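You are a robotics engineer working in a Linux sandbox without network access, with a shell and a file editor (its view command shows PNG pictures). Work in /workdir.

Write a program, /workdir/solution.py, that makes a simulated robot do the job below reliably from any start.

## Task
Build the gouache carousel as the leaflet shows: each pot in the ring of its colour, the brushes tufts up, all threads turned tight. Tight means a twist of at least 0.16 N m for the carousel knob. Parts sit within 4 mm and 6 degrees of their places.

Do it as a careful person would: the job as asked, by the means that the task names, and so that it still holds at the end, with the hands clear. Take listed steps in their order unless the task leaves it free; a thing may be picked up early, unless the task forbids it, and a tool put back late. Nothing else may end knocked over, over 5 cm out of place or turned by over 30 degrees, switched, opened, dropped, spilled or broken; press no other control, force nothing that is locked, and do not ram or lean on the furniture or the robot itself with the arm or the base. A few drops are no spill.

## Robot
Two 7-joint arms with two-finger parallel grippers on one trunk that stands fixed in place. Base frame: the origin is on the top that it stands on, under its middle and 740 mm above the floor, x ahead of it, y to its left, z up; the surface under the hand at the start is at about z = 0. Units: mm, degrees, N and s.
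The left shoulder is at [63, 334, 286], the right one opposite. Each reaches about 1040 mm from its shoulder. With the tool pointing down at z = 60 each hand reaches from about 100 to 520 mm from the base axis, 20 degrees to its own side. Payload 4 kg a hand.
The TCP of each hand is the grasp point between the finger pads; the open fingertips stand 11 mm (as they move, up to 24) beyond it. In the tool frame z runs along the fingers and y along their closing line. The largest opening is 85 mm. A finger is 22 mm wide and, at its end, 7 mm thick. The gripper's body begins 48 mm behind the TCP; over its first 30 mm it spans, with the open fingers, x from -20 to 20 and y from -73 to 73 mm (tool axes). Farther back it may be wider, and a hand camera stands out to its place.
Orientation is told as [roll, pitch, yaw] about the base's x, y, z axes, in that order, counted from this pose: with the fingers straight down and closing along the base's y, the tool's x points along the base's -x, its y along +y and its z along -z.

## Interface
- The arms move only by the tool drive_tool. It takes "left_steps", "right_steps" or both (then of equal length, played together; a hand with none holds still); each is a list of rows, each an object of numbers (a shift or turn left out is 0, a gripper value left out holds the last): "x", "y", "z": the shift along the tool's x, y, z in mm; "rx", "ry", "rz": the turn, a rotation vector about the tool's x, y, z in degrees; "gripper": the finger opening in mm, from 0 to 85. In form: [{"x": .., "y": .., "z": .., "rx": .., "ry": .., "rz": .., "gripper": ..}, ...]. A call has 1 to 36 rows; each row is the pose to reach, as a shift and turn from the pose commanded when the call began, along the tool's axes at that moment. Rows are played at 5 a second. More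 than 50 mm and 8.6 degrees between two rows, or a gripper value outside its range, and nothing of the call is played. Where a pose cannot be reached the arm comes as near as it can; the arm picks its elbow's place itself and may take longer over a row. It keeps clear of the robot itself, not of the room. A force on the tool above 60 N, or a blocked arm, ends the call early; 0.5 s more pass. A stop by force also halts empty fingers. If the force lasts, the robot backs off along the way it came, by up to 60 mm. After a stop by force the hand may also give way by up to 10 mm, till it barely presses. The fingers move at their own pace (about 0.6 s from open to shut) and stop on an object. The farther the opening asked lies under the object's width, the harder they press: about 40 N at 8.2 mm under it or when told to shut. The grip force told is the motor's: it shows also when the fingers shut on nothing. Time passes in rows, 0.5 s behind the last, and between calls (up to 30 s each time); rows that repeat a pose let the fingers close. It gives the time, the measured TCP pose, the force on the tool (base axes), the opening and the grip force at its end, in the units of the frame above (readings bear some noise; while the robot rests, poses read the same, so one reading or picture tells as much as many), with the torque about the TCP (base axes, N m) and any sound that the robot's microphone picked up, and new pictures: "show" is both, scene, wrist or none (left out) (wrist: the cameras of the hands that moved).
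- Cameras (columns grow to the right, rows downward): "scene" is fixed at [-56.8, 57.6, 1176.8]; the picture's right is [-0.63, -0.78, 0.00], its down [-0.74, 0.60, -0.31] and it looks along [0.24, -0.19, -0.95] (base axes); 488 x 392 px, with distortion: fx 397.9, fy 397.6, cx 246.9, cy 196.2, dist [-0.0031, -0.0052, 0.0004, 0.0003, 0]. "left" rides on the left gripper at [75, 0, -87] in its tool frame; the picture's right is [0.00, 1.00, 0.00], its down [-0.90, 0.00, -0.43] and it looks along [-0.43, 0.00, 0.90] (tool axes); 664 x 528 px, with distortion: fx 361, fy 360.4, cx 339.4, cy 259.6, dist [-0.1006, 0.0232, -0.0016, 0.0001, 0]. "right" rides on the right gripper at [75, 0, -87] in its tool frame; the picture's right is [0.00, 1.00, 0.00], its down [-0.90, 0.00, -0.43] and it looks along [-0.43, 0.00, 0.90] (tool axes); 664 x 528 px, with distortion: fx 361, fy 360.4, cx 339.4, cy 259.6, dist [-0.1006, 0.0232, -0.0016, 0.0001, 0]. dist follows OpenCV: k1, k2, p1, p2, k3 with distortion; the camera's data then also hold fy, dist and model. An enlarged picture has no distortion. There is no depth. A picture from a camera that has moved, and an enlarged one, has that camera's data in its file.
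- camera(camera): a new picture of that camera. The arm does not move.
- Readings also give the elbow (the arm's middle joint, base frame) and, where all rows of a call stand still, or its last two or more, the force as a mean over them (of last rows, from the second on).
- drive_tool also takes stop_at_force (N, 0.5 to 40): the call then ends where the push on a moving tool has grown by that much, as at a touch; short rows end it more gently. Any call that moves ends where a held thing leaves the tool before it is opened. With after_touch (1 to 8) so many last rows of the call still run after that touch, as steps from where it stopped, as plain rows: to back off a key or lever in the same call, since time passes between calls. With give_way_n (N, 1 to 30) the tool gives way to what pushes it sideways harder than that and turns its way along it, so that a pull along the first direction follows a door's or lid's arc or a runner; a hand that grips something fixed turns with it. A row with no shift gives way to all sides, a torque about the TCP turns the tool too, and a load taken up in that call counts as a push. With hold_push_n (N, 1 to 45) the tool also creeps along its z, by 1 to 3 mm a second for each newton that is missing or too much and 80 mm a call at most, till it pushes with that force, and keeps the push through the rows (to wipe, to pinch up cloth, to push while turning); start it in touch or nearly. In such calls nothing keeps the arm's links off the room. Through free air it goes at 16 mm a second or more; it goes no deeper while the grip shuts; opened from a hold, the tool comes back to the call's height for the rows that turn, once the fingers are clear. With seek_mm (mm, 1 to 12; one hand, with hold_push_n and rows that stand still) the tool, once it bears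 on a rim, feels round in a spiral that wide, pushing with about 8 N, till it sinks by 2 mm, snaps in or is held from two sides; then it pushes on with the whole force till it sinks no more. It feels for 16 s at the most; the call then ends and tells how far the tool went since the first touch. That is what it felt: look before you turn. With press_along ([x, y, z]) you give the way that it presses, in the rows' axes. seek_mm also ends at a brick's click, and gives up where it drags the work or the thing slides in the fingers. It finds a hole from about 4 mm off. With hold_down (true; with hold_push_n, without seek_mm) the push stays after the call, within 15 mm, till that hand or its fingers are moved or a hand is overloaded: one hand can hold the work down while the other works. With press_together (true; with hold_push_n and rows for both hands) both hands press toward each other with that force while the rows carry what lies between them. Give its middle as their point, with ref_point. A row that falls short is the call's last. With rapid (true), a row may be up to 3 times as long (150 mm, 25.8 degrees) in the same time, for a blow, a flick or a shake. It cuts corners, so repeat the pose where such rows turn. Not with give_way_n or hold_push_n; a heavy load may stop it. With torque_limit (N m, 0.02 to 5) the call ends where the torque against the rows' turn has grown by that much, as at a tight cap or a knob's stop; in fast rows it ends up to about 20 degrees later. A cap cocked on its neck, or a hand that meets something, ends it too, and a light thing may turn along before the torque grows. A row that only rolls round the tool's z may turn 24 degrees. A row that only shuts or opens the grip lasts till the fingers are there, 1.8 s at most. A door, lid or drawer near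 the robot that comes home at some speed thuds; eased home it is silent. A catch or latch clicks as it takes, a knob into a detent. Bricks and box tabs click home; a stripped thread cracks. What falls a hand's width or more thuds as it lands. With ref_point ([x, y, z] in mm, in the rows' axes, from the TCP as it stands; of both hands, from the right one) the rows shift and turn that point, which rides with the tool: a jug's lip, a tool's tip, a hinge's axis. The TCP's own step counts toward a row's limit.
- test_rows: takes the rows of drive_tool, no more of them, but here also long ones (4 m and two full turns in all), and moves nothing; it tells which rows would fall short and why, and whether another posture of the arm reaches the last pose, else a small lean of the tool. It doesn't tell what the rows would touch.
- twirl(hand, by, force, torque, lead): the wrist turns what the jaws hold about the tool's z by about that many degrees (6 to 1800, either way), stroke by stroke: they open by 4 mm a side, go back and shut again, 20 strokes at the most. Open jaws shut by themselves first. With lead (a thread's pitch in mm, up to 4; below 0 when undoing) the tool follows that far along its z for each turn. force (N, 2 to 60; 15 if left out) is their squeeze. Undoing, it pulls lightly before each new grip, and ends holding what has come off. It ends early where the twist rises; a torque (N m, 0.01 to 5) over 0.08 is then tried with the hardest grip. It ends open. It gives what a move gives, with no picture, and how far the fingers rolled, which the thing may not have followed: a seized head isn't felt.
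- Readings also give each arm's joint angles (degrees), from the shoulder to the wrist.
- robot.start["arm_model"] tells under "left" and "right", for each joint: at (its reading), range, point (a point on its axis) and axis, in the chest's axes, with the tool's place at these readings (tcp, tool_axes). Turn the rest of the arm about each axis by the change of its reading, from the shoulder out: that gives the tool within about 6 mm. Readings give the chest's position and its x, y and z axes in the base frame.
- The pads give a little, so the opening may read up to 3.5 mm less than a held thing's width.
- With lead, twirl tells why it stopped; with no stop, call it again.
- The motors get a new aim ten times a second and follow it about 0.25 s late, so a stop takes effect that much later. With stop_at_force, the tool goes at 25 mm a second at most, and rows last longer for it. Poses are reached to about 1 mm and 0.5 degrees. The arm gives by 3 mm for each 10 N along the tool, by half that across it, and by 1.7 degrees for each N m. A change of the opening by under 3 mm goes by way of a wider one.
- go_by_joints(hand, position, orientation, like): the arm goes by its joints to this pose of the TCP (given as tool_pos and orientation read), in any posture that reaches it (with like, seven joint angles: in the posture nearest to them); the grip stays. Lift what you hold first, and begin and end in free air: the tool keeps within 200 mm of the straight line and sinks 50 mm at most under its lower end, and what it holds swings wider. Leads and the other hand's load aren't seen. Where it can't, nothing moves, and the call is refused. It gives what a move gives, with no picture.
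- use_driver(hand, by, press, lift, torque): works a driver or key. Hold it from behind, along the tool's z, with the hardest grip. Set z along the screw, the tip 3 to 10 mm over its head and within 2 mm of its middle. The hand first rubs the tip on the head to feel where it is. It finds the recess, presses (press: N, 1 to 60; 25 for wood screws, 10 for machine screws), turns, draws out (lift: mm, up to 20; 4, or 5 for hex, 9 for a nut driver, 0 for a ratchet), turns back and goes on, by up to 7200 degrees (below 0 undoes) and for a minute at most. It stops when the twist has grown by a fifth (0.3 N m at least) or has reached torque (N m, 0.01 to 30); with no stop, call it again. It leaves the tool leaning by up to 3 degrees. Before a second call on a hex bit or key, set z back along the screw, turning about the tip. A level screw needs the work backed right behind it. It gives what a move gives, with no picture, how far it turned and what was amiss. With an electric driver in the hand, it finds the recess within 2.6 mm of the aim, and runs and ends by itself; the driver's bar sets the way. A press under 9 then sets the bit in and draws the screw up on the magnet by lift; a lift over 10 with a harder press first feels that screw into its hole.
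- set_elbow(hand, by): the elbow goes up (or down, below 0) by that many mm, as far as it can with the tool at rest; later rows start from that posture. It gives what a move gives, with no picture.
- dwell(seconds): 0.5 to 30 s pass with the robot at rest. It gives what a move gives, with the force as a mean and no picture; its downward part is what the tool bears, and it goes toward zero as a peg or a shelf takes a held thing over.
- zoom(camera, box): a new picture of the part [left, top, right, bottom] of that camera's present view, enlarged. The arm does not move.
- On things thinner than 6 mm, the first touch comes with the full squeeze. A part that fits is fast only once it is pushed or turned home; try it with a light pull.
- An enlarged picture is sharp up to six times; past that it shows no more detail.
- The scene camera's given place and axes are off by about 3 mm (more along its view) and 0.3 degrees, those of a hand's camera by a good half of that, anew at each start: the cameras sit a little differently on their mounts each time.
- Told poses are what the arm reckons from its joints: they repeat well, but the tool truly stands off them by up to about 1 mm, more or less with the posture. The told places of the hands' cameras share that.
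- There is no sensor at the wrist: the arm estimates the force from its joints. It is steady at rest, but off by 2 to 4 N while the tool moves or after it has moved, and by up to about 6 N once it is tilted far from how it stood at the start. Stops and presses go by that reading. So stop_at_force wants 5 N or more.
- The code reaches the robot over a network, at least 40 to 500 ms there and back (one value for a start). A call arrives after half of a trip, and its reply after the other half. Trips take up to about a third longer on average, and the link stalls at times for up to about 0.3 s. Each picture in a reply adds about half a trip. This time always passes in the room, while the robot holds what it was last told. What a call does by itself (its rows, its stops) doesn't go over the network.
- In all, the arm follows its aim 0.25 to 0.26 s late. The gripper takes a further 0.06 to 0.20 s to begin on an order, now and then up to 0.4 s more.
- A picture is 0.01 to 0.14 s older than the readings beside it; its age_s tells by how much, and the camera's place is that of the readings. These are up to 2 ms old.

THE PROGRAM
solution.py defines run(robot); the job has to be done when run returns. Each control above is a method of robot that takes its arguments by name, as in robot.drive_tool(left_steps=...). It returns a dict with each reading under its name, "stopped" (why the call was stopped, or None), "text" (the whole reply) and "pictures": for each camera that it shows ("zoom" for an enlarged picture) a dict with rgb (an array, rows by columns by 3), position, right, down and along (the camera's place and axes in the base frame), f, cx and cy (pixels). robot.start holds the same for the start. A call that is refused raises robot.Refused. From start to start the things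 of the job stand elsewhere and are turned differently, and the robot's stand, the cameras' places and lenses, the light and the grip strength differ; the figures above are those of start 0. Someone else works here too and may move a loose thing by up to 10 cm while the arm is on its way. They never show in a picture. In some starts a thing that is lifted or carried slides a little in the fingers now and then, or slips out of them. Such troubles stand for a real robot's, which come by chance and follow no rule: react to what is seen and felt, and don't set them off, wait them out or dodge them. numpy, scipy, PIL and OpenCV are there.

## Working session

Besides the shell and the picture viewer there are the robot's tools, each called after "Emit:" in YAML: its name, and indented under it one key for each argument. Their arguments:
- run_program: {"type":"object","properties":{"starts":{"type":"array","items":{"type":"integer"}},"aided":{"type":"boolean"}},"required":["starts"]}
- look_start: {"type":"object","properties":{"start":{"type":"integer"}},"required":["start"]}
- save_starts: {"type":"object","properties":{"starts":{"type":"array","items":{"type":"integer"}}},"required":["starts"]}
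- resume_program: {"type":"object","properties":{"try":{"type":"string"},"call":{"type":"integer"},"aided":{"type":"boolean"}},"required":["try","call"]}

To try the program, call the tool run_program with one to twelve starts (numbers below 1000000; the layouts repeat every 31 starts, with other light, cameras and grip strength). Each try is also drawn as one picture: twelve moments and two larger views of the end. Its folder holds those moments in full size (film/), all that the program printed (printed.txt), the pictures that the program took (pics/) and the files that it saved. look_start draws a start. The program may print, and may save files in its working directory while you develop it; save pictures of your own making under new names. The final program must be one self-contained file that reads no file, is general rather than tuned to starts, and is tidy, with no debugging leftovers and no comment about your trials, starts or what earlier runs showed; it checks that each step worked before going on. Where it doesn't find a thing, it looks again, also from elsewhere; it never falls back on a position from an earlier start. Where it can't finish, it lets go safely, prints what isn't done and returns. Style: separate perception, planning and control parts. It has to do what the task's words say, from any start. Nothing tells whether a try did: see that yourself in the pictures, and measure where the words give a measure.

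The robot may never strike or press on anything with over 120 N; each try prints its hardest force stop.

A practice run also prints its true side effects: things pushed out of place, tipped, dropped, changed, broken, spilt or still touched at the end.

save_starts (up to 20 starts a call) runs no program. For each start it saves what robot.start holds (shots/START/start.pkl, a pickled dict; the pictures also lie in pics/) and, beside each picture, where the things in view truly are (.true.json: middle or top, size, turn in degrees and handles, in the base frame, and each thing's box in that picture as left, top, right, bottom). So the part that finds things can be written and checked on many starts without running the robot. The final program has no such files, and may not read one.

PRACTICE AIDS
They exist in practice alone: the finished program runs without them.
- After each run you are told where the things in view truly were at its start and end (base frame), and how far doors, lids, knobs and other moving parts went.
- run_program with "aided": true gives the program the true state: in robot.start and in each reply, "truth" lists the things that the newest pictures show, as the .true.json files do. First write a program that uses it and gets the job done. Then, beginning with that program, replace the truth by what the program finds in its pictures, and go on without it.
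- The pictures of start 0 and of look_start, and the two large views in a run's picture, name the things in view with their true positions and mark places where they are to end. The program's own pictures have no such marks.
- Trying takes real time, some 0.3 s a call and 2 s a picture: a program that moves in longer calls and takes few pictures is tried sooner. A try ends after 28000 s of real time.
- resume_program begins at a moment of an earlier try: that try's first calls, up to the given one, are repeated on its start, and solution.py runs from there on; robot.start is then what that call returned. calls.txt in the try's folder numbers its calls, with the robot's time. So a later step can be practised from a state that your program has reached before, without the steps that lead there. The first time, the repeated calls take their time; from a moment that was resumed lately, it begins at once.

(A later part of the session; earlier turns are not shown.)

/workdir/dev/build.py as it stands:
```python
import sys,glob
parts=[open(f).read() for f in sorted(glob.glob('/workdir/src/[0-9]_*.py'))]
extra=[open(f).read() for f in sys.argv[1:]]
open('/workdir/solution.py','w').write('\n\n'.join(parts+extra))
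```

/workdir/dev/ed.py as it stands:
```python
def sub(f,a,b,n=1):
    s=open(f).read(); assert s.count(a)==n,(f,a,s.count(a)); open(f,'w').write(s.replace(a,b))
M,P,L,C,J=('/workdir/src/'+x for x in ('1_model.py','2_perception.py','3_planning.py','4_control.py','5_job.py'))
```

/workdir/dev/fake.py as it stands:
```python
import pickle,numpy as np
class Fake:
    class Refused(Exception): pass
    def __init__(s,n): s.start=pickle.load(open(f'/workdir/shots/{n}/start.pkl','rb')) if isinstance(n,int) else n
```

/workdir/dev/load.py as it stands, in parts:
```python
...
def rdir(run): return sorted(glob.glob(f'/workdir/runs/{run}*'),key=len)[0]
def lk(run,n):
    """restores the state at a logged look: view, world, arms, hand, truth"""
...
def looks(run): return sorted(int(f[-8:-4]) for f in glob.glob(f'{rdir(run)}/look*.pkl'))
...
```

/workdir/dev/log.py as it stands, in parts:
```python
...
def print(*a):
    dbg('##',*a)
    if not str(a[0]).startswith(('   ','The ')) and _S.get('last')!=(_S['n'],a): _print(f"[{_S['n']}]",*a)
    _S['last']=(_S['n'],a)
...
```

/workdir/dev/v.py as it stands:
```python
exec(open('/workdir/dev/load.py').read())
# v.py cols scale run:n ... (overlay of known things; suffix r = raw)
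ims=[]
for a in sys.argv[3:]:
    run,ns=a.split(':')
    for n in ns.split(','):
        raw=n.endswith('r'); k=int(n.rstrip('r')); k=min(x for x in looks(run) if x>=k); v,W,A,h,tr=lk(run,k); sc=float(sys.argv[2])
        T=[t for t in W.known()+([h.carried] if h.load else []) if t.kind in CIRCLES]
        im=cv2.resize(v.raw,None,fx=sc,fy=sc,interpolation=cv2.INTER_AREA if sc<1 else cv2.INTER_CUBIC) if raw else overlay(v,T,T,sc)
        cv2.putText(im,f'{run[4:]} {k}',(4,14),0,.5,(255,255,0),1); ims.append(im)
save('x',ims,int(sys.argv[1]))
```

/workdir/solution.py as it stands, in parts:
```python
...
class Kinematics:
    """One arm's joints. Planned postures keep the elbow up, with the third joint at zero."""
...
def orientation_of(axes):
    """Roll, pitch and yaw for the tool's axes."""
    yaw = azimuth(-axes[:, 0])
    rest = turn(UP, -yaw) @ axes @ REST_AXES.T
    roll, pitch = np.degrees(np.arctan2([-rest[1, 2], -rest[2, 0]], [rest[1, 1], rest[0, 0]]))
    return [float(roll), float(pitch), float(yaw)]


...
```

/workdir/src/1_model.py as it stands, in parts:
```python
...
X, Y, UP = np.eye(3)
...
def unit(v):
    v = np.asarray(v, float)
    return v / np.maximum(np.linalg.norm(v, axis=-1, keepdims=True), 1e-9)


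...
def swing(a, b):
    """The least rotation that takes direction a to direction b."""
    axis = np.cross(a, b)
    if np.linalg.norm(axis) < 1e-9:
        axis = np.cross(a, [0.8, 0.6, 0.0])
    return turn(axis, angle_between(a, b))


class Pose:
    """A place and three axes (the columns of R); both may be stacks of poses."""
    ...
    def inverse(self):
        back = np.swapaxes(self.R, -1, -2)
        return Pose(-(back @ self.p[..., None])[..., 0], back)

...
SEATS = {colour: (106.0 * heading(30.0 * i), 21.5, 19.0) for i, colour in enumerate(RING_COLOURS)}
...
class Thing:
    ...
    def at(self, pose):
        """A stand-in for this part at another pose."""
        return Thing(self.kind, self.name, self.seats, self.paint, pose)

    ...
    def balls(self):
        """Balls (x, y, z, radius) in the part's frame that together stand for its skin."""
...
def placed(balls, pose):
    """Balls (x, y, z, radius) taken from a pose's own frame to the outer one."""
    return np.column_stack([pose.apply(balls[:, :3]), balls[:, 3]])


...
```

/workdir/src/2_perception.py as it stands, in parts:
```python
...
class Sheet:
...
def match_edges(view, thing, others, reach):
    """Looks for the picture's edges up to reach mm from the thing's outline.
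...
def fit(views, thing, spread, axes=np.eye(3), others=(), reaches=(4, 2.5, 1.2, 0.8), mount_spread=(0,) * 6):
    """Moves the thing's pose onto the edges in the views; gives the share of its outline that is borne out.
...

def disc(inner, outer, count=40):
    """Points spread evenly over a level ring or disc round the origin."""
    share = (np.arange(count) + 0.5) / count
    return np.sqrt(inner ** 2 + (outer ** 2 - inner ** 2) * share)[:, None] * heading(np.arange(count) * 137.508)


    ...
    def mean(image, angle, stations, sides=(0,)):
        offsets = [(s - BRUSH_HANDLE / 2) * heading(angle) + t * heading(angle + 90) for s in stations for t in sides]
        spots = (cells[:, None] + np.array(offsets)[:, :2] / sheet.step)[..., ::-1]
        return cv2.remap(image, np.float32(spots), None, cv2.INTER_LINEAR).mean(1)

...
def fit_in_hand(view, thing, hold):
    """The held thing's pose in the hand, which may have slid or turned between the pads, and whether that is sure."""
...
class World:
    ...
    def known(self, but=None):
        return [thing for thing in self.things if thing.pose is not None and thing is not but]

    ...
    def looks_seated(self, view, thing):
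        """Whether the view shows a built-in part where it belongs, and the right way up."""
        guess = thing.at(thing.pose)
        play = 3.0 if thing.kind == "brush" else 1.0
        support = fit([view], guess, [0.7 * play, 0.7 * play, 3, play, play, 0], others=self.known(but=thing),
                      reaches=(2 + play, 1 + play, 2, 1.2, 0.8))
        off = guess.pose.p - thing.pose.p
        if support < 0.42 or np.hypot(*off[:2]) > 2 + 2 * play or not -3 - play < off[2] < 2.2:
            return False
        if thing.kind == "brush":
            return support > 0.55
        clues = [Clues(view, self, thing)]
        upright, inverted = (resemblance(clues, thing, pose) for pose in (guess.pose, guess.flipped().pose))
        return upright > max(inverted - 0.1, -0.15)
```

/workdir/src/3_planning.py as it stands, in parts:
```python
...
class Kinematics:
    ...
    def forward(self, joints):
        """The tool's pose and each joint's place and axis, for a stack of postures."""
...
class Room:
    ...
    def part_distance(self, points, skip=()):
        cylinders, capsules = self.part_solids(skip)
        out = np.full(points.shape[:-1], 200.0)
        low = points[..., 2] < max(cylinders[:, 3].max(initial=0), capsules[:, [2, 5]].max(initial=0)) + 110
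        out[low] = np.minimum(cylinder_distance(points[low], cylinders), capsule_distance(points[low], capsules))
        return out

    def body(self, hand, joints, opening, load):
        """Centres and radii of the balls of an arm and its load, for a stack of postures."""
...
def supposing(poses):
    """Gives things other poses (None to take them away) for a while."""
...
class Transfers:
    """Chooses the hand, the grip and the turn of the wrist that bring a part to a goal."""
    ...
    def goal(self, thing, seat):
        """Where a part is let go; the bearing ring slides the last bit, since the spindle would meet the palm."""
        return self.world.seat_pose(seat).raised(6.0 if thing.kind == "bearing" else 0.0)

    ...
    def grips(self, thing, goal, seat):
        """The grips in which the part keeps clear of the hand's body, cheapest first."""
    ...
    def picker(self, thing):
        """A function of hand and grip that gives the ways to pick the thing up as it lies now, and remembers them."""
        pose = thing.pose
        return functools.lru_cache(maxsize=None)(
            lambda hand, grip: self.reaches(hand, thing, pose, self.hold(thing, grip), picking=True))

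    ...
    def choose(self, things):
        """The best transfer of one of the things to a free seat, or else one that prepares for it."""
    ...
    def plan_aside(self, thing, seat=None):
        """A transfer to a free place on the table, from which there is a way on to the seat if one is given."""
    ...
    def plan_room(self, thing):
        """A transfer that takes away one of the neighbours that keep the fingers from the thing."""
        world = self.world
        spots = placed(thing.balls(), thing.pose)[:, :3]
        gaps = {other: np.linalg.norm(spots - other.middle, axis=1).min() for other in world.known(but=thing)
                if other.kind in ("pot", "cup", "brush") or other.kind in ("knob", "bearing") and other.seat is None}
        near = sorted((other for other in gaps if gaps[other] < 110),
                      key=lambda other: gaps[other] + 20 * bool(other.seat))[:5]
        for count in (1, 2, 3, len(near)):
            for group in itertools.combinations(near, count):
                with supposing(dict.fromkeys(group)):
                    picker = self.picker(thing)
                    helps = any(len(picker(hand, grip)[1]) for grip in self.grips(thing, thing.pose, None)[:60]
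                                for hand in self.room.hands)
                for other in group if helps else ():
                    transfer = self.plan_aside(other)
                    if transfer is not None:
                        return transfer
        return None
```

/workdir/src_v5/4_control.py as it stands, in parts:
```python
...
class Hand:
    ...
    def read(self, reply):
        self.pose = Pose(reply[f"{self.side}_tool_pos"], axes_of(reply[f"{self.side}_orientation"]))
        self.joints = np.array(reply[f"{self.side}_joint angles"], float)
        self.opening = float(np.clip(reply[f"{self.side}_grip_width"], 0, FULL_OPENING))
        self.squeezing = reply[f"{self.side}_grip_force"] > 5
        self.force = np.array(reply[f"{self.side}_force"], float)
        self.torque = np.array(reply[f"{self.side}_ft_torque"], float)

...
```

View /workdir/view/x.png

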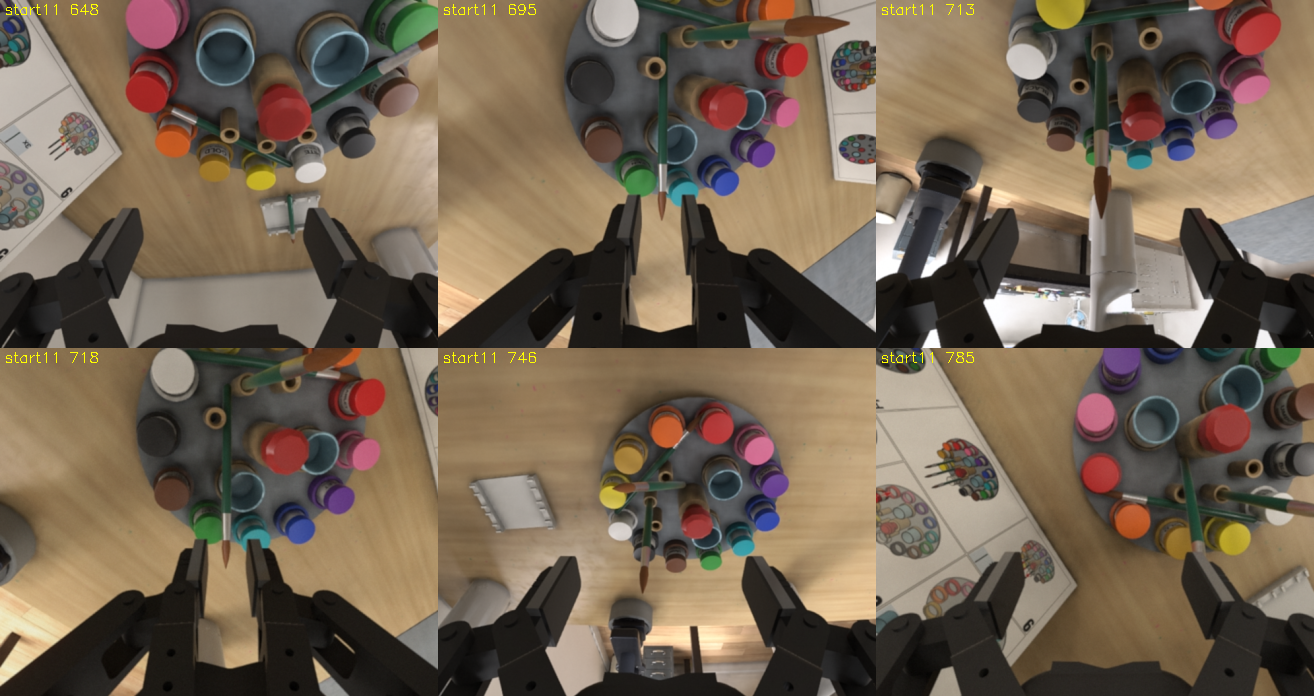

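```bash
cd /workdir && cat > /tmp/e.py <<'EOF'
exec(open('/workdir/dev/ed.py').read())
sub(P,'''        guess = thing.at(thing.pose)
        play = 3.0 if thing.kind == "brush" else 1.0
        support = fit([view], guess, [0.7 * play, 0.7 * play, 3, play, play, 0], others=self.known(but=thing),
''','''        guess, others = thing.at(thing.pose), self.known(but=thing)
        play = 3.0 if thing.kind == "brush" else 1.0
        support = fit([view], guess, [0.7 * play, 0.7 * play, 3, play, play, 0], others=others,
''')
sub(P,'''            return support > 0.55
        clues''','''            return support > 0.55
        if thing.seat in SEATS and top_support(view, guess, others) < 0.55:
            return False
        clues''')
sub(P,'''def disc(inner, outer, count=40):''','''def top_support(view, thing, others):
    """The share of the thing's top edge that the view bears out; for that edge, those of a seat cannot stand in."""
    points, _, offsets, clarity = match_edges(view, thing, others, 0.8)
    top = (points - thing.pose.p) @ thing.pose.axis > thing.height - 2
    return np.sum(top * clarity * (np.abs(offsets) < 1)) / max(top.sum(), 12)


def disc(inner, outer, count=40):''')
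EOF
python3 /tmp/e.py; python3 - <<'EOF'
import pickle,numpy as np,collections
o=pickle.load(open('/tmp/a.pkl','rb'))+pickle.load(open('/tmp/b.pkl','rb'))
last=collections.defaultdict(set)
for x in o: last[x[0]].add(x[1])
pl=[x for x in o if x[1] not in sorted(last[x[0]])[-3:]]
f=lambda x:x[4]*x[5]/max(x[5],12)
print(len(pl),np.percentile([f(x) for x in pl],[0,2,5,10,50]).round(2), np.mean([f(x)<.55 for x in o]))
EOF
cat > dev/t53.py <<'EOF'
exec(open('/workdir/dev/load.py').read())
v,W,A,h,tr=lk('022_start11',749); T=Transfers(A.room,A.paths)
th=[b for b in W.brushes if b.pose is None][0]; ax=unit([.77,-.64,0]); th.pose=Pose(np.array([383.5,-63.2,47.5])-90*ax,swing(UP,ax))
spots=placed(th.balls(),th.pose)[:,:3]
gaps={o:np.linalg.norm(spots-o.middle,axis=1).min() for o in W.known(but=th) if o.kind in('pot','cup','brush')}
print([(o.name,round(g)) for o,g in sorted(gaps.items(),key=lambda x:x[1])][:9])
near=sorted(gaps,key=gaps.get)
for grp in [near[:k] for k in (1,2,3,4,5,6,7,9)]+[near[:5]+W.brushes[:0]]:
    with supposing(dict.fromkeys(grp)):
        t0=time.time(); pk=T.picker(th); G=T.grips(th,th.pose,None); ok=[(i,g) for i,g in enumerate(G) if any(len(pk(hh,g)[1]) for hh in A.hands)]
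        print(len(grp),len(G),len(ok),ok[:2],round(time.time()-t0,1))
for o in near[:6]:
    t0=time.time(); r=T.plan_aside(o); print(o.name,r and r.cost,round(time.time()-t0,1))
EOF
OMP_NUM_THREADS=1 timeout 550 python3 dev/t53.py
```

```text
104 [0.63 0.77 0.78 0.81 0.91] 0.051341890315052506
[('scarlet pot', 18), ('white pot', 20), ('orange pot', 21), ('lemon pot', 22), ('gold pot', 36), ('rose pot', 73), ('brush', 74), ('black pot', 74), ('brush', 75)]
1 1120 0 [] 18.8
2 1120 0 [] 19.1
3 1120 34 [(183, Grip(cost=30.0, lean=90, station=124.0, off=-5, back=5)), (238, Grip(cost=33.2, lean=78, station=124.0, off=0, back=5))] 19.4
4 1120 50 [(183, Grip(cost=30.0, lean=90, station=124.0, off=-5, back=5)), (238, Grip(cost=33.2, lean=78, station=124.0, off=0, back=5))] 19.6
5 1120 50 [(183, Grip(cost=30.0, lean=90, station=124.0, off=-5, back=5)), (238, Grip(cost=33.2, lean=78, station=124.0, off=0, back=5))] 34.7
6 1120 54 [(183, Grip(cost=30.0, lean=90, station=124.0, off=-5, back=5)), (238, Grip(cost=33.2, lean=78, station=124.0, off=0, back=5))] 20.3
7 1120 63 [(127, Grip(cost=26.0, lean=90, station=124.0, off=0, back=5)), (183, Grip(cost=30.0, lean=90, station=124.0, off=-5, back=5))] 26.4
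9 1120 125 [(124, Grip(cost=26.0, lean=-90, station=124.0, off=0, back=5)), (127, Grip(cost=26.0, lean=90, station=124.0, off=0, back=5))] 22.0
5 1120 50 [(183, Grip(cost=30.0, lean=90, station=124.0, off=-5, back=5)), (238, Grip(cost=33.2, lean=78, station=124.0, off=0, back=5))] 19.1
scarlet pot 9.808865469110884 0.1
white pot 23.766011512066502 2.2
orange pot 12.842587299953243 0.4
lemon pot 19.290786400705908 1.0
gold pot 20.509732008588333 1.1
rose pot 8.909565166832358 0.1
```

```bash
cd /workdir && cat > /tmp/e.py <<'EOF'
exec(open('/workdir/dev/ed.py').read())
sub(L,'''        for count in (1, 2, 3, len(near)):
            for group in itertools.combinations(near, count):
                with supposing(dict.fromkeys(group)):
                    picker = self.picker(thing)
                    helps = any(len(picker(hand, grip)[1]) for grip in self.grips(thing, thing.pose, None)[:60]
                                for hand in self.room.hands)
                for other in group if helps else ():
''','''
        def usable(grips, without):
            with supposing(dict.fromkeys(without)):
                picker = self.picker(thing)
                return [grip for grip in grips if any(len(picker(hand, grip)[1]) for hand in self.room.hands)]

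        grips = usable(self.grips(thing, thing.pose, None), near)
        for count in range(1, len(near) + 1):
            for group in itertools.combinations(near, count):
                for other in group if usable(grips[::1 + len(grips) // 60], group) else ():
''')
EOF
python3 /tmp/e.py
cat > dev/t54.py <<'EOF'
exec(open('/workdir/dev/load.py').read())
v,W,A,h,tr=lk('022_start8',552); v2,W2,A2,h2,tr2=lk('022_start8',558)
print([ (x['name'],x['centre'],x.get('tilt')) for x in tr if 'cobalt' in x['name'] or 'brush' in x['name']])
print([ (x['name'],x['centre'],x.get('tilt')) for x in tr2 if 'cobalt' in x['name'] or 'brush' in x['name']])
hold=fit_in_hand(v2,*h2.load)[0]; print(hold.p,h2.load[1].p)
q0=h.arm.inverse(Pose([318.2,2.6,327.2],h.pose.R))[0]; Q=np.linspace(q0,h2.joints,21); print(q0,h2.joints)
for q in Q[10:]:
    T=h.arm.forward(q)[0]; c,r=A2.room.body(h2,q,8,(h2.load[0],hold)); d=A2.room.part_distance(c)-r
    print(T.p,(T@hold).p,round(d.min(),1),d.argmin())
EOF
cat > dev/t53.py <<'EOF'
exec(open('/workdir/dev/load.py').read())
v,W,A,h,tr=lk('022_start11',749); T=Transfers(A.room,A.paths)
th=[b for b in W.brushes if b.pose is None][0]; ax=unit([.77,-.64,0]); th.pose=Pose(np.array([383.5,-63.2,47.5])-90*ax,swing(UP,ax))
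for k in range(7):
    t0=time.time(); r=T.choose([th]); print(r.thing.name,r.seat,r.goal.p,round(r.cost),round(time.time()-t0),flush=True)
    r.thing.pose,r.thing.seat=r.goal,r.seat
    if th.seat: break
EOF
export OMP_NUM_THREADS=1; (timeout 560 python3 dev/t53.py > /tmp/a.txt 2>&1 & python3 dev/t54.py; wait; cat /tmp/a.txt)
```

```text
[('small cobalt gouache pot', [338.0, -172.0, 50.0], 0)]
[('small cobalt gouache pot', [340.0, -178.0, 54.0], 47)]
[-126.04    0.5    71.7 ] [-127.7     0.     66.59]
[  89.17   34.05   -0.     95.44   55.62   97.69 -137.02] [ -2.8  35.    0.  107.4   1.1  57.4   2. ]
[ 385.21 -219.76  173.6 ] [ 259.05 -250.35  108.98] 79.6 5
[ 383.77 -235.72  162.01] [ 251.88 -261.74  107.65] 85.0 6
[ 382.18 -250.37  151.17] [ 246.08 -272.09  106.08] 83.9 52
[ 380.74 -263.88  141.08] [ 241.68 -281.71  104.04] 82.2 53
[ 379.69 -276.48  131.74] [ 238.65 -290.91  101.31] 82.8 53
[ 379.23 -288.42  123.13] [ 236.93 -299.93   97.74] 86.0 54
[ 379.5  -300.01  115.23] [ 236.45 -309.     93.23] 91.7 54
[ 380.55 -311.58  108.03] [ 237.12 -318.32   87.74] 99.7 55
[ 382.37 -323.46  101.5 ] [ 238.86 -328.1    81.27] 110.0 55
[ 384.9  -335.96   95.6 ] [ 241.56 -338.53   73.86] 122.3 55
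[ 387.98 -349.41   90.31] [ 245.09 -349.83   65.6 ] 136.6 55
orange pot None [410.  75.   0.] 13 62
brush None [465.   122.06   4.5 ] 90 31
brush tube 2 [306.08 -64.05  30.08] 50 1
```

```bash
cd /workdir && sed -i 's/for q in Q\[10:\]/for q in Q[:11]/' dev/t54.py && OMP_NUM_THREADS=1 python3 dev/t54.py; grep -nE '^ *(55[2-8])\b' runs/022_start8/calls.txt | cut -c1-400; grep -E '^\[55[67] ' runs/022_start8/log.txt | cut -c1-300; OMP_NUM_THREADS=1 python3 dev/v.py 2 1 022_start8:536r,552r
```

```text
[('small cobalt gouache pot', [338.0, -172.0, 50.0], 0)]
[('small cobalt gouache pot', [340.0, -178.0, 54.0], 47)]
[-126.04    0.5    71.7 ] [-127.7     0.     66.59]
[  89.17   34.05   -0.     95.44   55.62   97.69 -137.02] [ -2.8  35.    0.  107.4   1.1  57.4   2. ]
[316.87   2.5  327.07] [336.75 -10.15 183.99] 81.8 0
[334.91 -21.47 309.16] [337.45 -46.4  166.34] 56.2 0
[349.91 -45.99 291.7 ] [334.2  -80.38 151.71] 41.4 0
[361.97 -70.64 274.74] [ 327.84 -111.6   139.88] 38.8 0
[371.28 -95.02 258.32] [ 319.22 -139.8   130.61] 56.6 0
[ 378.06 -118.76  242.51] [ 309.15 -164.9   123.56] 53.5 0
[ 382.61 -141.57  227.33] [ 298.37 -186.98  118.38] 49.2 0
[ 385.24 -163.21  212.83] [ 287.51 -206.23  114.71] 51.9 0
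[ 386.3  -183.51  199.02] [ 277.1  -222.97  112.17] 60.3 0
[ 386.17 -202.37  185.94] [ 267.52 -237.55  110.38] 71.3 0
[ 385.21 -219.76  173.6 ] [ 259.05 -250.35  108.98] 79.6 5
552:552 1270.2 s drive_tool
553:553 1272.5 s drive_tool
554:554 1274.7 s drive_tool
555:555 1277.1 s drive_tool
556:556 1279.5 s drive_tool
557:557 1289.4 s go_by_joints
558:558 1290.2 s drive_tool
[556 1280s] drive r 9x{'x': 32.9, 'z': -12.0} stop_at_force=20.0 -> [318.2, 2.6, 327.2] e[0.  0.3 0.2][-0.1  0.2 -0.2] F [-1.6, -3.4, -0.2] Tz 0.49 w 7.6 37.5   
[557 1289s] go_by r -> [387.8, -349.7, 90.4] e[ 0.   0.3 -0. ][-0.  -0.2 -0.1] F [-0.6, 3.2, 3.5] Tz 0.16 w 7.6 37.7   
```

View /workdir/view/x.png

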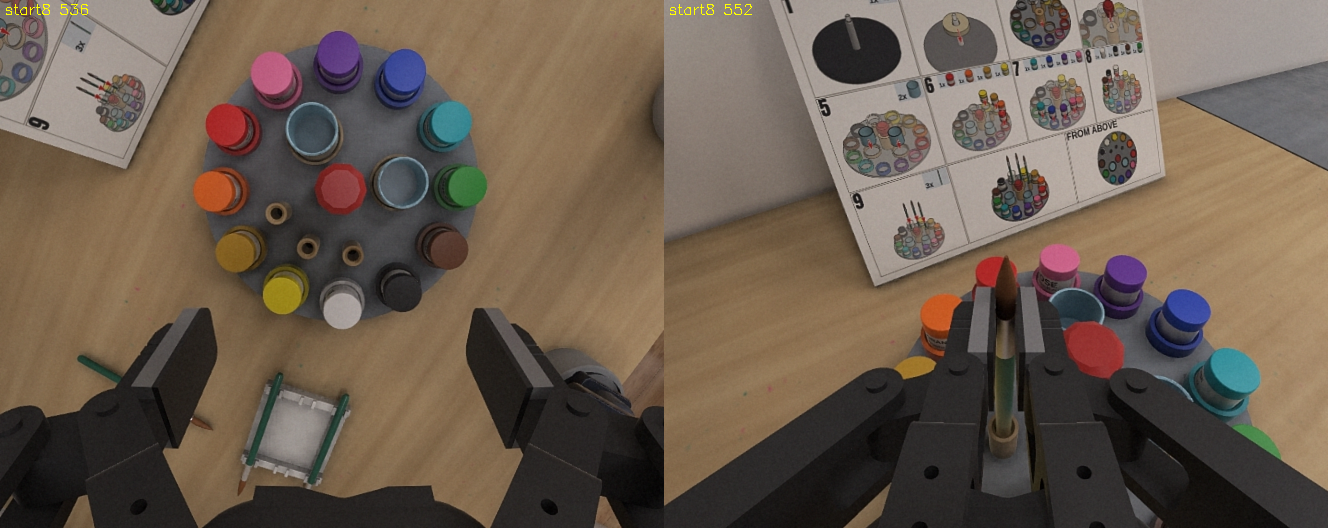

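```bash
cd /workdir && cat > dev/t55.py <<'EOF'
exec(open('/workdir/dev/load.py').read())
import re
rows=[]
for run in ['022_start8','022_start16','022_start23','022_start11','021_start6','021_start24','017_start17','017_start19']:
    T={};K={}
    for l in open(f'{rdir(run)}/calls.txt'):
        m=re.match(r'(\d+) ([\d.]+) s (\w+)',l)
        if m: T[int(m[1])]=float(m[2]);K[int(m[1])]=m[3]
    log={int(m[1]):m[2] for m in re.finditer(r'\[(\d+) \d+s\] ((?:drive|go_by).*)',open(f'{rdir(run)}/log.txt').read())}
    L=looks(run)
    for a,b in zip(L,L[1:]):
        hops=[k for k in range(a+1,b) if K[k]=='go_by_joints']
        if len(hops)!=1 or any('gripper' not in log[k] for k in range(a+1,b) if k not in hops) or 'cpu' in log[hops[0]]: continue
        A,B=(pickle.load(open(f'{rdir(run)}/look{n:04d}.pkl','rb')) for n in (a,b)); i=int(log[hops[0]][6]=='r')
        d=np.abs(B['hands'][i][0]-A['hands'][i][0]); rows.append((d.max(),d.argmax(),T[hops[0]]-T[hops[0]-1],np.linalg.norm(B['hands'][i][1][0]-A['hands'][i][1][0]),run,hops[0],d))
rows.sort(key=lambda r:r[0]); print(len(rows))
for r in rows[::max(1,len(rows)//22)]+rows[-12:]: print(f"{r[0]:.0f} j{r[1]+1} {r[2]:.1f}s {r[3]:.0f}mm",r[4][4:],r[5],r[6].round())
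EOF
OMP_NUM_THREADS=1 python3 dev/t55.py
```

```text
249
3 j4 1.6s 19mm start23 641 [1. 1. 1. 3. 0. 3. 1.]
12 j6 2.1s 47mm start11 684 [ 0.  7.  2.  5.  1. 12.  3.]
17 j6 2.5s 104mm start6 351 [ 2.  6.  2. 11.  4. 17.  3.]
20 j1 1.9s 175mm start16 372 [20. 10.  1. 18.  0. 10. 20.]
23 j6 2.8s 145mm start19 50 [12.  7.  4. 16.  2. 23. 10.]
24 j6 2.3s 155mm start17 35 [ 0.  9.  0. 16.  0. 24.  0.]
25 j1 2.0s 202mm start17 257 [25. 13.  1. 20.  0.  7. 14.]
28 j1 2.0s 250mm start8 401 [28. 11.  7. 26.  1. 15.  4.]
29 j6 2.5s 155mm start17 25 [ 3. 12.  3. 17.  1. 29.  1.]
30 j7 3.1s 48mm start11 755 [ 3.  7.  1.  0.  9.  3. 30.]
33 j5 2.5s 115mm start16 612 [24. 29.  1.  9. 33.  3. 32.]
34 j1 2.7s 388mm start23 42 [34. 21.  1.  0. 14. 26. 22.]
34 j6 2.7s 54mm start6 12 [ 0. 17.  0. 18.  0. 34.  0.]
35 j1 2.3s 269mm start16 548 [35. 16. 10. 34. 25. 14. 24.]
36 j6 2.8s 155mm start23 15 [19.  9.  4. 11.  0. 36.  0.]
38 j1 2.6s 304mm start24 13 [38. 13.  2. 13.  1.  3.  1.]
43 j1 2.8s 259mm start6 544 [43. 15.  8. 35. 29. 16. 26.]
48 j7 3.3s 254mm start16 409 [31. 12.  3. 23.  2. 12. 48.]
50 j4 3.1s 264mm start6 293 [ 1. 29.  5. 50.  3. 21.  5.]
55 j7 3.7s 142mm start23 508 [ 7. 16.  2. 25.  1. 10. 55.]
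68 j1 3.8s 480mm start8 275 [68. 10.  2. 17.  1.  6. 10.]
92 j7 5.4s 249mm start16 43 [20. 12.  1. 10.  0. 22. 92.]
142 j7 8.0s 420mm start11 122 [ 52.   7.   3.  14.   2.   7. 142.]
135 j7 7.7s 551mm start6 8 [ 88.   7.   6.  10.   2.   5. 135.]
138 j7 7.8s 521mm start19 8 [ 60.  14.  33.  17.  12.   3. 138.]
140 j7 7.8s 512mm start16 8 [ 60.  14.  31.  16.  11.   3. 140.]
140 j7 7.9s 182mm start8 7 [ 40.  12.  31.  14.  11.   3. 140.]
142 j7 8.0s 208mm start24 7 [ 63.  12.  52.   9.  16.   3. 142.]
142 j7 8.0s 420mm start11 122 [ 52.   7.   3.  14.   2.   7. 142.]
146 j7 8.1s 353mm start19 581 [ 69.  14.   4.  33.  10.  11. 146.]
147 j7 8.3s 201mm start11 7 [ 58.   7.  41.   6.  11.   5. 147.]
148 j7 8.5s 203mm start23 7 [ 85.   5.  66.   1.  12.   6. 148.]
148 j7 8.3s 294mm start6 629 [ 44.  18.   6.  35.  22.  10. 148.]
150 j7 8.3s 424mm start16 117 [ 62.   8.   0.  12.   1.   5. 150.]
150 j7 8.4s 286mm start8 538 [ 11.  46.   4.  61.   2.  25. 150.]
```

```bash
cd /workdir && cat > /tmp/q.py <<'EOF'
exec(open('/workdir/dev/load.py').read())
v,W,A,h,tr=lk('022_start8',552); v2,W2,A2,h2,tr2=lk('022_start8',558)
print(h.joints,h2.joints)
goal=h2.arm.inverse(h2.pose)[0]
open('/workdir/solution.py','w').write(f'''def run(robot):
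    s=robot.start; print(s['t'],s['right_joint angles'],s['right_tool_pos'],s['right_elbow'])
    r=robot.go_by_joints(hand='right',position={h2.pose.p.tolist()},orientation={orientation_of(h2.pose.R)},like={goal.tolist()})
    print(r['text'])
''')
EOF
python3 /tmp/q.py; cat solution.py
```

```text
[  89.7   48.6    1.1  100.3   54.7   85.9 -152.5] [ -2.8  35.    0.  107.4   1.1  57.4   2. ]
def run(robot):
    s=robot.start; print(s['t'],s['right_joint angles'],s['right_tool_pos'],s['right_elbow'])
    r=robot.go_by_joints(hand='right',position=[387.8, -349.6, 90.4],orientation=[1.7480203169130143e-18, -19.8, 179.9],like=[-2.635897512104979, 34.95457740717914, -0.0, 107.45662270523432, 1.0212543121516333, 57.37094875361259, 1.8590362141243801])
    print(r['text'])
```

Emit:
resume_program:
  try: "022_start8"
  call: 556
  aided: true

```text
start 8: the program ran to its end; ended at 1289 s after 1 calls; force stops 0; side effects: gc brush2 is still touched; picture: runs/023_start8/film.png
truly, at the start (base frame, mm): bearing ring middle [178.0, -167.0, 5.0], turned -176.0 degrees; paint wheel middle [479.0, 217.0, 25.0], turned -14.0 degrees; small lemon gouache pot middle [224.0, -301.0, 20.0], turned -162.0 degrees; small gold gouache pot middle [201.0, -368.0, 20.0], turned 51.0 degrees; small orange gouache pot middle [365.0, -539.0, 20.0], turned 153.0 degrees; small scarlet gouache pot middle [447.0, -429.0, 20.0], turned -105.0 degrees; small rose gouache pot middle [256.0, -460.0, 20.0], turned 127.0 degrees; small violet gouache pot middle [189.0, 16.0, 20.0], turned -25.0 degrees; small cobalt gouache pot middle [418.0, -201.0, 20.0], turned 15.0 degrees; small turquoise gouache pot middle [179.0, -486.0, 20.0], turned 10.0 degrees; small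 green gouache pot middle [311.0, -257.0, 20.0], turned 172.0 degrees; small umber gouache pot middle [465.0, -38.0, 20.0], turned 144.0 degrees; small black gouache pot middle [166.0, -106.0, 20.0], turned -179.0 degrees; small white gouache pot middle [428.0, -332.0, 20.0], turned 46.0 degrees; rinsing cup middle [481.0, -183.0, 20.0], turned -71.0 degrees; rinsing cup middle [478.0, -496.0, 20.0], turned 136.0 degrees
truly, at the end (base frame, mm): paint wheel middle [336.0, -65.0, 49.0], turned 1.0 degrees; small lemon gouache pot middle [333.0, 40.0, 50.0], turned -129.0 degrees; small gold gouache pot middle [387.0, 27.0, 50.0], turned 122.0 degrees; small orange gouache pot middle [427.0, -10.0, 50.0], turned -127.0 degrees; small scarlet gouache pot middle [442.0, -63.0, 50.0], turned -52.0 degrees; small rose gouache pot middle [429.0, -117.0, 50.0], turned -172.0 degrees; small violet gouache pot middle [391.0, -157.0, 50.0], turned -15.0 degrees; small cobalt gouache pot middle [340.0, -178.0, 54.0], turned 22.0 degrees; small turquoise gouache pot middle [285.0, -157.0, 50.0], turned 102.0 degrees; small green gouache pot middle [245.0, -121.0, 50.0], turned 141.0 degrees; small umber gouache pot middle [229.0, -67.0, 50.0], turned 162.0 degrees; small black gouache pot middle [243.0, -15.0, 50.0], turned -140.0 degrees; small white gouache pot middle [281.0, 25.0, 50.0], turned 106.0 degrees; rinsing cup middle [379.0, -95.0, 50.0], turned -99.0 degrees; rinsing cup middle [294.0, -95.0, 50.0], turned -152.0 degrees; gouache brush middle [202.0, 209.0, 16.0], turned 11.0 degrees
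1279.5 [90.2, 34.2, 1.7, 95.3, 55.3, 97.1, -136.5] [317.7, 2.7, 327.3] [64.9, -93.0, 634.1]
t: 1289.3
left_tool_pos: [427.8, 427.3, 329.9]
left_orientation: [0.1, 9.8, -165.2]
left_force: [0.9, 1.1, -0.6]
left_ft_torque: [-0.21, 0.19, -0.09]
left_grip_width: 85.1
left_grip_force: 0.0
left_joint angles: [-10.0, 2.7, 5.4, 100.3, -0.5, 67.1, 0.7]
left_elbow: [79.0, 338.9, 706.0]
right_tool_pos: [387.9, -349.7, 90.7]
right_orientation: [0.1, -19.5, 179.9]
right_force: [-0.6, 3.0, 2.5]
right_ft_torque: [-0.41, -0.17, 0.15]
right_grip_width: 7.6
right_grip_force: 37.5
right_joint angles: [-3.0, 34.8, -0.4, 107.6, 1.4, 57.1, 1.5]
right_elbow: [300.1, -347.9, 630.9]
chest position: [0.1, 0.1, 285.8]
chest axes: [[1.0, 0.0, 0.0], [0.0, 1.0, 0.0], [0.0, 0.0, 1.0]]
```

View /workdir/runs/023_start8/film.png

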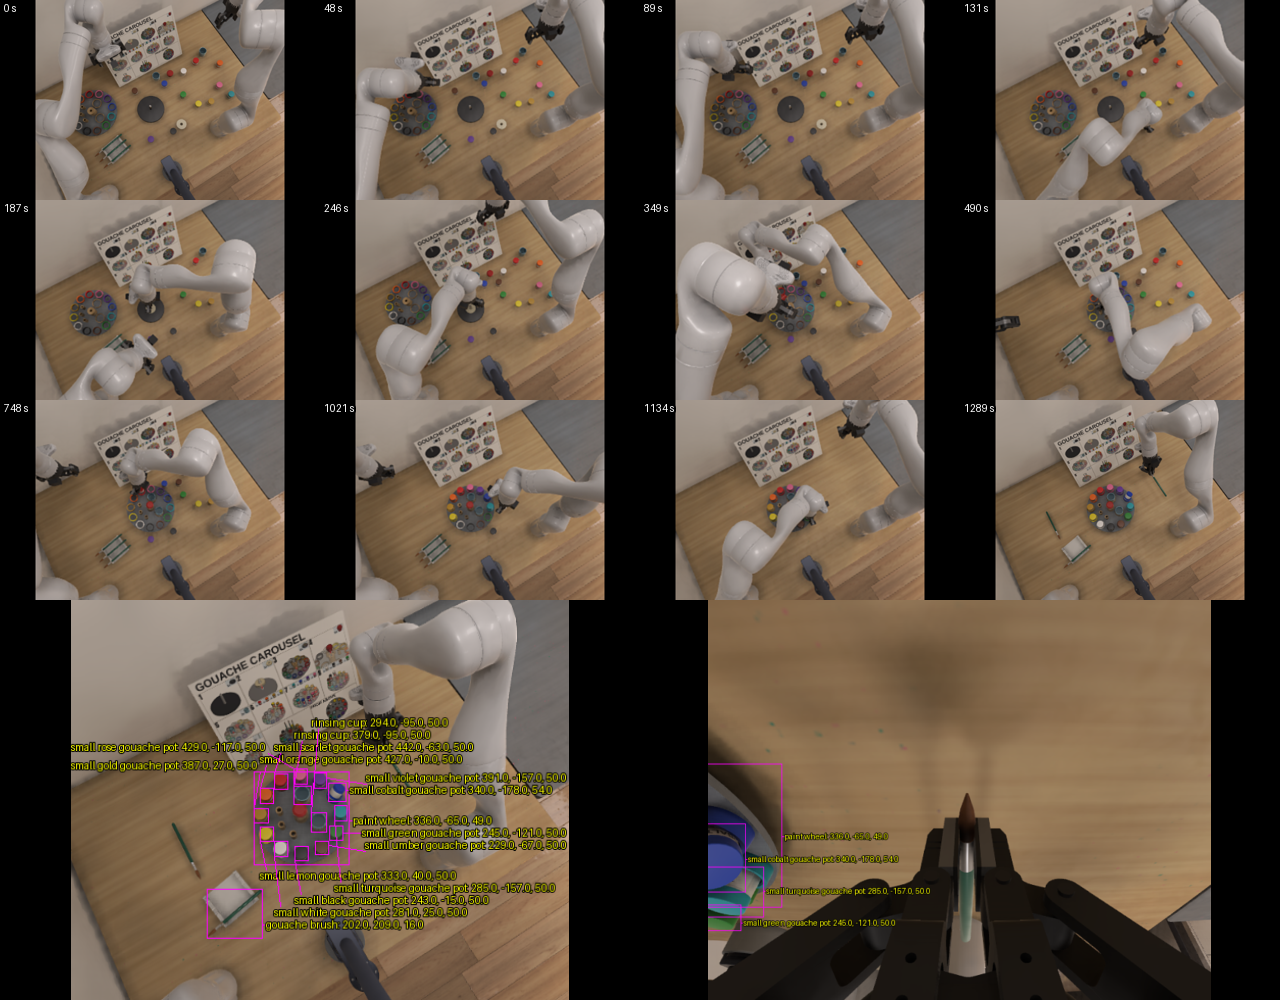

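```bash
cd /workdir; ls runs/023_start8 runs/023_start8/film; python3 dev/build.py; wc -l solution.py
```

```text
runs/023_start8:
calls.txt
film
film.png
printed.txt
solution.py

runs/023_start8/film:
00_0s.png
01_48s.png
02_89s.png
03_131s.png
04_187s.png
05_246s.png
06_349s.png
07_490s.png
08_748s.png
09_1021s.png
10_1134s.png
11_1289s.png
2528 solution.py
```

```bash
cd /workdir && python3 dev/build.py && cat >> solution.py <<'EOF'


def run(robot):
    show=lambda r,*a: print(*a,r['t'] if 't' in r else '',[(x['centre'],x.get('tilt')) for x in r.get('truth') or [] if 'cobalt' in x['name']])
    s=robot.start; q0=np.array(s['right_joint angles']); q1=np.array([-2.64,34.95,0,107.46,1.02,57.37,1.86])
    d=pickle.load(open('/workdir/runs/022_start8/look0552.pkl','rb')) if False else None
    show(robot.camera(camera='scene'),'before')
    k=Kinematics(s,'right')
    for q in np.linspace(q0,q1,7)[1:]:
        p=k.forward(q)[0]
        r=robot.go_by_joints(hand='right',position=p.p.tolist(),orientation=orientation_of(p.R),like=q.tolist())
        print(r['t'],r['right_joint angles'],r['stopped'])
    show(robot.camera(camera='scene'),'after')
EOF
sed -i "/pickle.load/d" solution.py
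```

```text
(no output)
```

Emit:
resume_program:
  try: "022_start8"
  call: 556
  aided: true

```text
start 8: the program ran to its end; ended at 1292 s after 8 calls; force stops 0; side effects: gc brush2 is still touched; picture: runs/024_start8/film.png
truly, at the start (base frame, mm): bearing ring middle [178.0, -167.0, 5.0], turned -176.0 degrees; paint wheel middle [479.0, 217.0, 25.0], turned -14.0 degrees; small lemon gouache pot middle [224.0, -301.0, 20.0], turned -162.0 degrees; small gold gouache pot middle [201.0, -368.0, 20.0], turned 51.0 degrees; small orange gouache pot middle [365.0, -539.0, 20.0], turned 153.0 degrees; small scarlet gouache pot middle [447.0, -429.0, 20.0], turned -105.0 degrees; small rose gouache pot middle [256.0, -460.0, 20.0], turned 127.0 degrees; small violet gouache pot middle [189.0, 16.0, 20.0], turned -25.0 degrees; small cobalt gouache pot middle [418.0, -201.0, 20.0], turned 15.0 degrees; small turquoise gouache pot middle [179.0, -486.0, 20.0], turned 10.0 degrees; small green gouache pot middle [311.0, -257.0, 20.0], turned 172.0 degrees; small umber gouache pot middle [465.0, -38.0, 20.0], turned 144.0 degrees; small black gouache pot middle [166.0, -106.0, 20.0], turned -179.0 degrees; small white gouache pot middle [428.0, -332.0, 20.0], turned 46.0 degrees; rinsing cup middle [481.0, -183.0, 20.0], turned -71.0 degrees; rinsing cup middle [478.0, -496.0, 20.0], turned 136.0 degrees
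truly, at the end (base frame, mm): paint wheel middle [336.0, -65.0, 49.0], turned 1.0 degrees; small lemon gouache pot middle [333.0, 40.0, 50.0], turned -129.0 degrees; small gold gouache pot middle [387.0, 27.0, 50.0], turned 122.0 degrees; small orange gouache pot middle [427.0, -10.0, 50.0], turned -127.0 degrees; small scarlet gouache pot middle [442.0, -63.0, 50.0], turned -52.0 degrees; small rose gouache pot middle [429.0, -117.0, 50.0], turned -172.0 degrees; small violet gouache pot middle [391.0, -157.0, 50.0], turned -15.0 degrees; small cobalt gouache pot middle [338.0, -172.0, 50.0], turned 17.0 degrees; small turquoise gouache pot middle [285.0, -157.0, 50.0], turned 102.0 degrees; small green gouache pot middle [245.0, -121.0, 50.0], turned 141.0 degrees; small umber gouache pot middle [229.0, -67.0, 50.0], turned 162.0 degrees; small black gouache pot middle [243.0, -15.0, 50.0], turned -140.0 degrees; small white gouache pot middle [281.0, 25.0, 50.0], turned 106.0 degrees; rinsing cup middle [379.0, -95.0, 50.0], turned -99.0 degrees; rinsing cup middle [294.0, -95.0, 50.0], turned -152.0 degrees; gouache brush middle [202.0, 209.0, 16.0], turned 11.0 degrees
before  [([338.0, -172.0, 50.0], 0)]
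1281.6 [74.1, 34.3, 0.4, 97.3, 46.5, 90.8, -113.6] None
1283.5 [59.4, 34.4, 1.6, 99.3, 36.9, 83.6, -90.0] None
1285.5 [43.9, 34.6, 0.9, 101.3, 28.1, 77.3, -67.4] None
1287.6 [28.5, 34.6, 0.8, 103.6, 19.0, 70.3, -44.3] None
1289.7 [12.1, 34.9, -0.8, 105.3, 10.6, 64.2, -21.8] None
1291.6 [-2.6, 34.7, -0.2, 107.7, 1.3, 57.1, 1.6] None
after  [([338.0, -172.0, 50.0], 0)]
```

```bash
cd /workdir && python3 dev/build.py && cat >> solution.py <<'EOF'


def run(robot):
    s=robot.start; q0=np.array([90.2, 34.2, 0, 95.3, 55.3, 97.1, -136.5]); q1=np.array([-2.64,34.95,0,107.46,1.02,57.37,1.86])
    def go(side,q):
        p=Kinematics(s,side).forward(q)[0]
        r=robot.go_by_joints(hand=side,position=p.p.tolist(),orientation=orientation_of(p.R),like=list(map(float,q)))
        print(side,r['t'],r[side+'_joint angles'],r['stopped'])
    print(s['left_joint angles'],s['right_joint angles'])
    q=np.array(s['left_joint angles']); go('left',np.array([-10,2.7,0,100.3,0,67,q[6]]))
    q=np.array(s['right_joint angles']); go('right',np.array([45,10,0,90,30,90,-70.])); go('right',q0)
    go('right',q1); go('right',q0); go('right',q1)
    go('right',(q0+q1)/2); go('right',q0)
EOF
```

```text
(no output)
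```

Emit:
run_program:
  starts: [8]
  aided: true

```text
start 8: the program ran to its end; ended at 43 s after 8 calls; force stops 0; side effects: none; picture: runs/025_start8/film.png
truly, at the start (base frame, mm): bearing ring middle [178.0, -167.0, 5.0], turned -176.0 degrees; paint wheel middle [479.0, 217.0, 25.0], turned -14.0 degrees; small lemon gouache pot middle [224.0, -301.0, 20.0], turned -162.0 degrees; small gold gouache pot middle [201.0, -368.0, 20.0], turned 51.0 degrees; small orange gouache pot middle [365.0, -539.0, 20.0], turned 153.0 degrees; small scarlet gouache pot middle [447.0, -429.0, 20.0], turned -105.0 degrees; small rose gouache pot middle [256.0, -460.0, 20.0], turned 127.0 degrees; small violet gouache pot middle [189.0, 16.0, 20.0], turned -25.0 degrees; small cobalt gouache pot middle [418.0, -201.0, 20.0], turned 15.0 degrees; small turquoise gouache pot middle [179.0, -486.0, 20.0], turned 10.0 degrees; small green gouache pot middle [311.0, -257.0, 20.0], turned 172.0 degrees; small umber gouache pot middle [465.0, -38.0, 20.0], turned 144.0 degrees; small black gouache pot middle [166.0, -106.0, 20.0], turned -179.0 degrees; small white gouache pot middle [428.0, -332.0, 20.0], turned 46.0 degrees; rinsing cup middle [481.0, -183.0, 20.0], turned -71.0 degrees; rinsing cup middle [478.0, -496.0, 20.0], turned 136.0 degrees
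truly, at the end (base frame, mm): bearing ring middle [178.0, -167.0, 5.0], turned -176.0 degrees; paint wheel middle [479.0, 217.0, 25.0], turned -14.0 degrees; small lemon gouache pot middle [224.0, -301.0, 20.0], turned -162.0 degrees; small gold gouache pot middle [201.0, -368.0, 20.0], turned 51.0 degrees; small orange gouache pot middle [365.0, -539.0, 20.0], turned 153.0 degrees; small scarlet gouache pot middle [447.0, -429.0, 20.0], turned -105.0 degrees; small rose gouache pot middle [256.0, -460.0, 20.0], turned 127.0 degrees; small violet gouache pot middle [189.0, 16.0, 20.0], turned -25.0 degrees; small cobalt gouache pot middle [418.0, -201.0, 20.0], turned 15.0 degrees; small turquoise gouache pot middle [179.0, -486.0, 20.0], turned 10.0 degrees; small green gouache pot middle [311.0, -257.0, 20.0], turned 172.0 degrees; small umber gouache pot middle [465.0, -38.0, 20.0], turned 144.0 degrees; small black gouache pot middle [166.0, -106.0, 20.0], turned -179.0 degrees; small white gouache pot middle [428.0, -332.0, 20.0], turned 46.0 degrees; rinsing cup middle [481.0, -183.0, 20.0], turned -71.0 degrees; rinsing cup middle [478.0, -496.0, 20.0], turned 136.0 degrees
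[28.7, 41.7, -16.1, 45.4, 10.7, 93.8, 139.9] [-8.0, 22.1, 32.5, 84.7, -12.0, 76.7, -138.7]
left 3.3 [-9.7, 2.6, 0.6, 100.3, -0.3, 67.0, 140.3] None
right 7.5 [44.3, 10.0, -0.8, 90.0, 30.1, 90.1, -70.1] None
right 11.6 [90.0, 34.3, -0.4, 95.2, 55.4, 97.4, -136.5] None
right 19.3 [-3.1, 34.9, -0.8, 107.6, 1.6, 57.3, 1.2] None
right 27.0 [91.0, 34.3, 1.3, 95.2, 55.0, 96.8, -136.3] None
right 34.7 [-3.3, 34.9, -1.0, 107.5, 1.6, 57.4, 1.1] None
right 38.9 [44.6, 34.5, 1.2, 101.4, 27.7, 77.0, -66.8] None
right 43.2 [91.2, 34.4, 1.7, 95.1, 54.7, 96.7, -135.9] None
```

```bash
cd /workdir && cat >> dev/t55.py <<'EOF'
print('---')
for run in sorted({r[4] for r in rows}):
    R=[r for r in rows if r[4]==run]; pred=np.array([ (r[6]/np.array([24,24,24,24,20,20,20])).max() for r in R]); res=np.array([r[2] for r in R])-pred
    print(run,len(R),np.percentile(res,[0,50,90]).round(1),np.sort(res)[-3:].round(1))
EOF
OMP_NUM_THREADS=1 python3 dev/t55.py | sed -n '/---/,$p'; grep -c go_by runs/017_*/calls.txt | tr '\n' ' '
```

```text
---
017_start17 22 [0.8 1.  1.3] [1.3 1.5 1.9]
017_start19 28 [0.7 0.9 1.2] [1.3 1.3 1.7]
021_start24 27 [0.7 0.9 1.2] [1.3 1.3 1.4]
021_start6 37 [0.8 1.  1.6] [1.7 1.8 1.8]
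022_start11 38 [0.8 1.  1.6] [1.6 1.8 1.9]
022_start16 37 [0.7 0.9 1.4] [1.6 1.7 1.8]
022_start23 33 [0.9 1.1 1.5] [1.7 1.8 1.8]
022_start8 27 [0.7 0.9 1.3] [1.4 1.4 1.7]
runs/017_start16/calls.txt:131 runs/017_start17/calls.txt:142 runs/017_start19/calls.txt:156 runs/017_start20/calls.txt:155 runs/017_start22/calls.txt:130 runs/017_start23/calls.txt:134 runs/017_start24/calls.txt:132 runs/017_start25/calls.txt:123 
```

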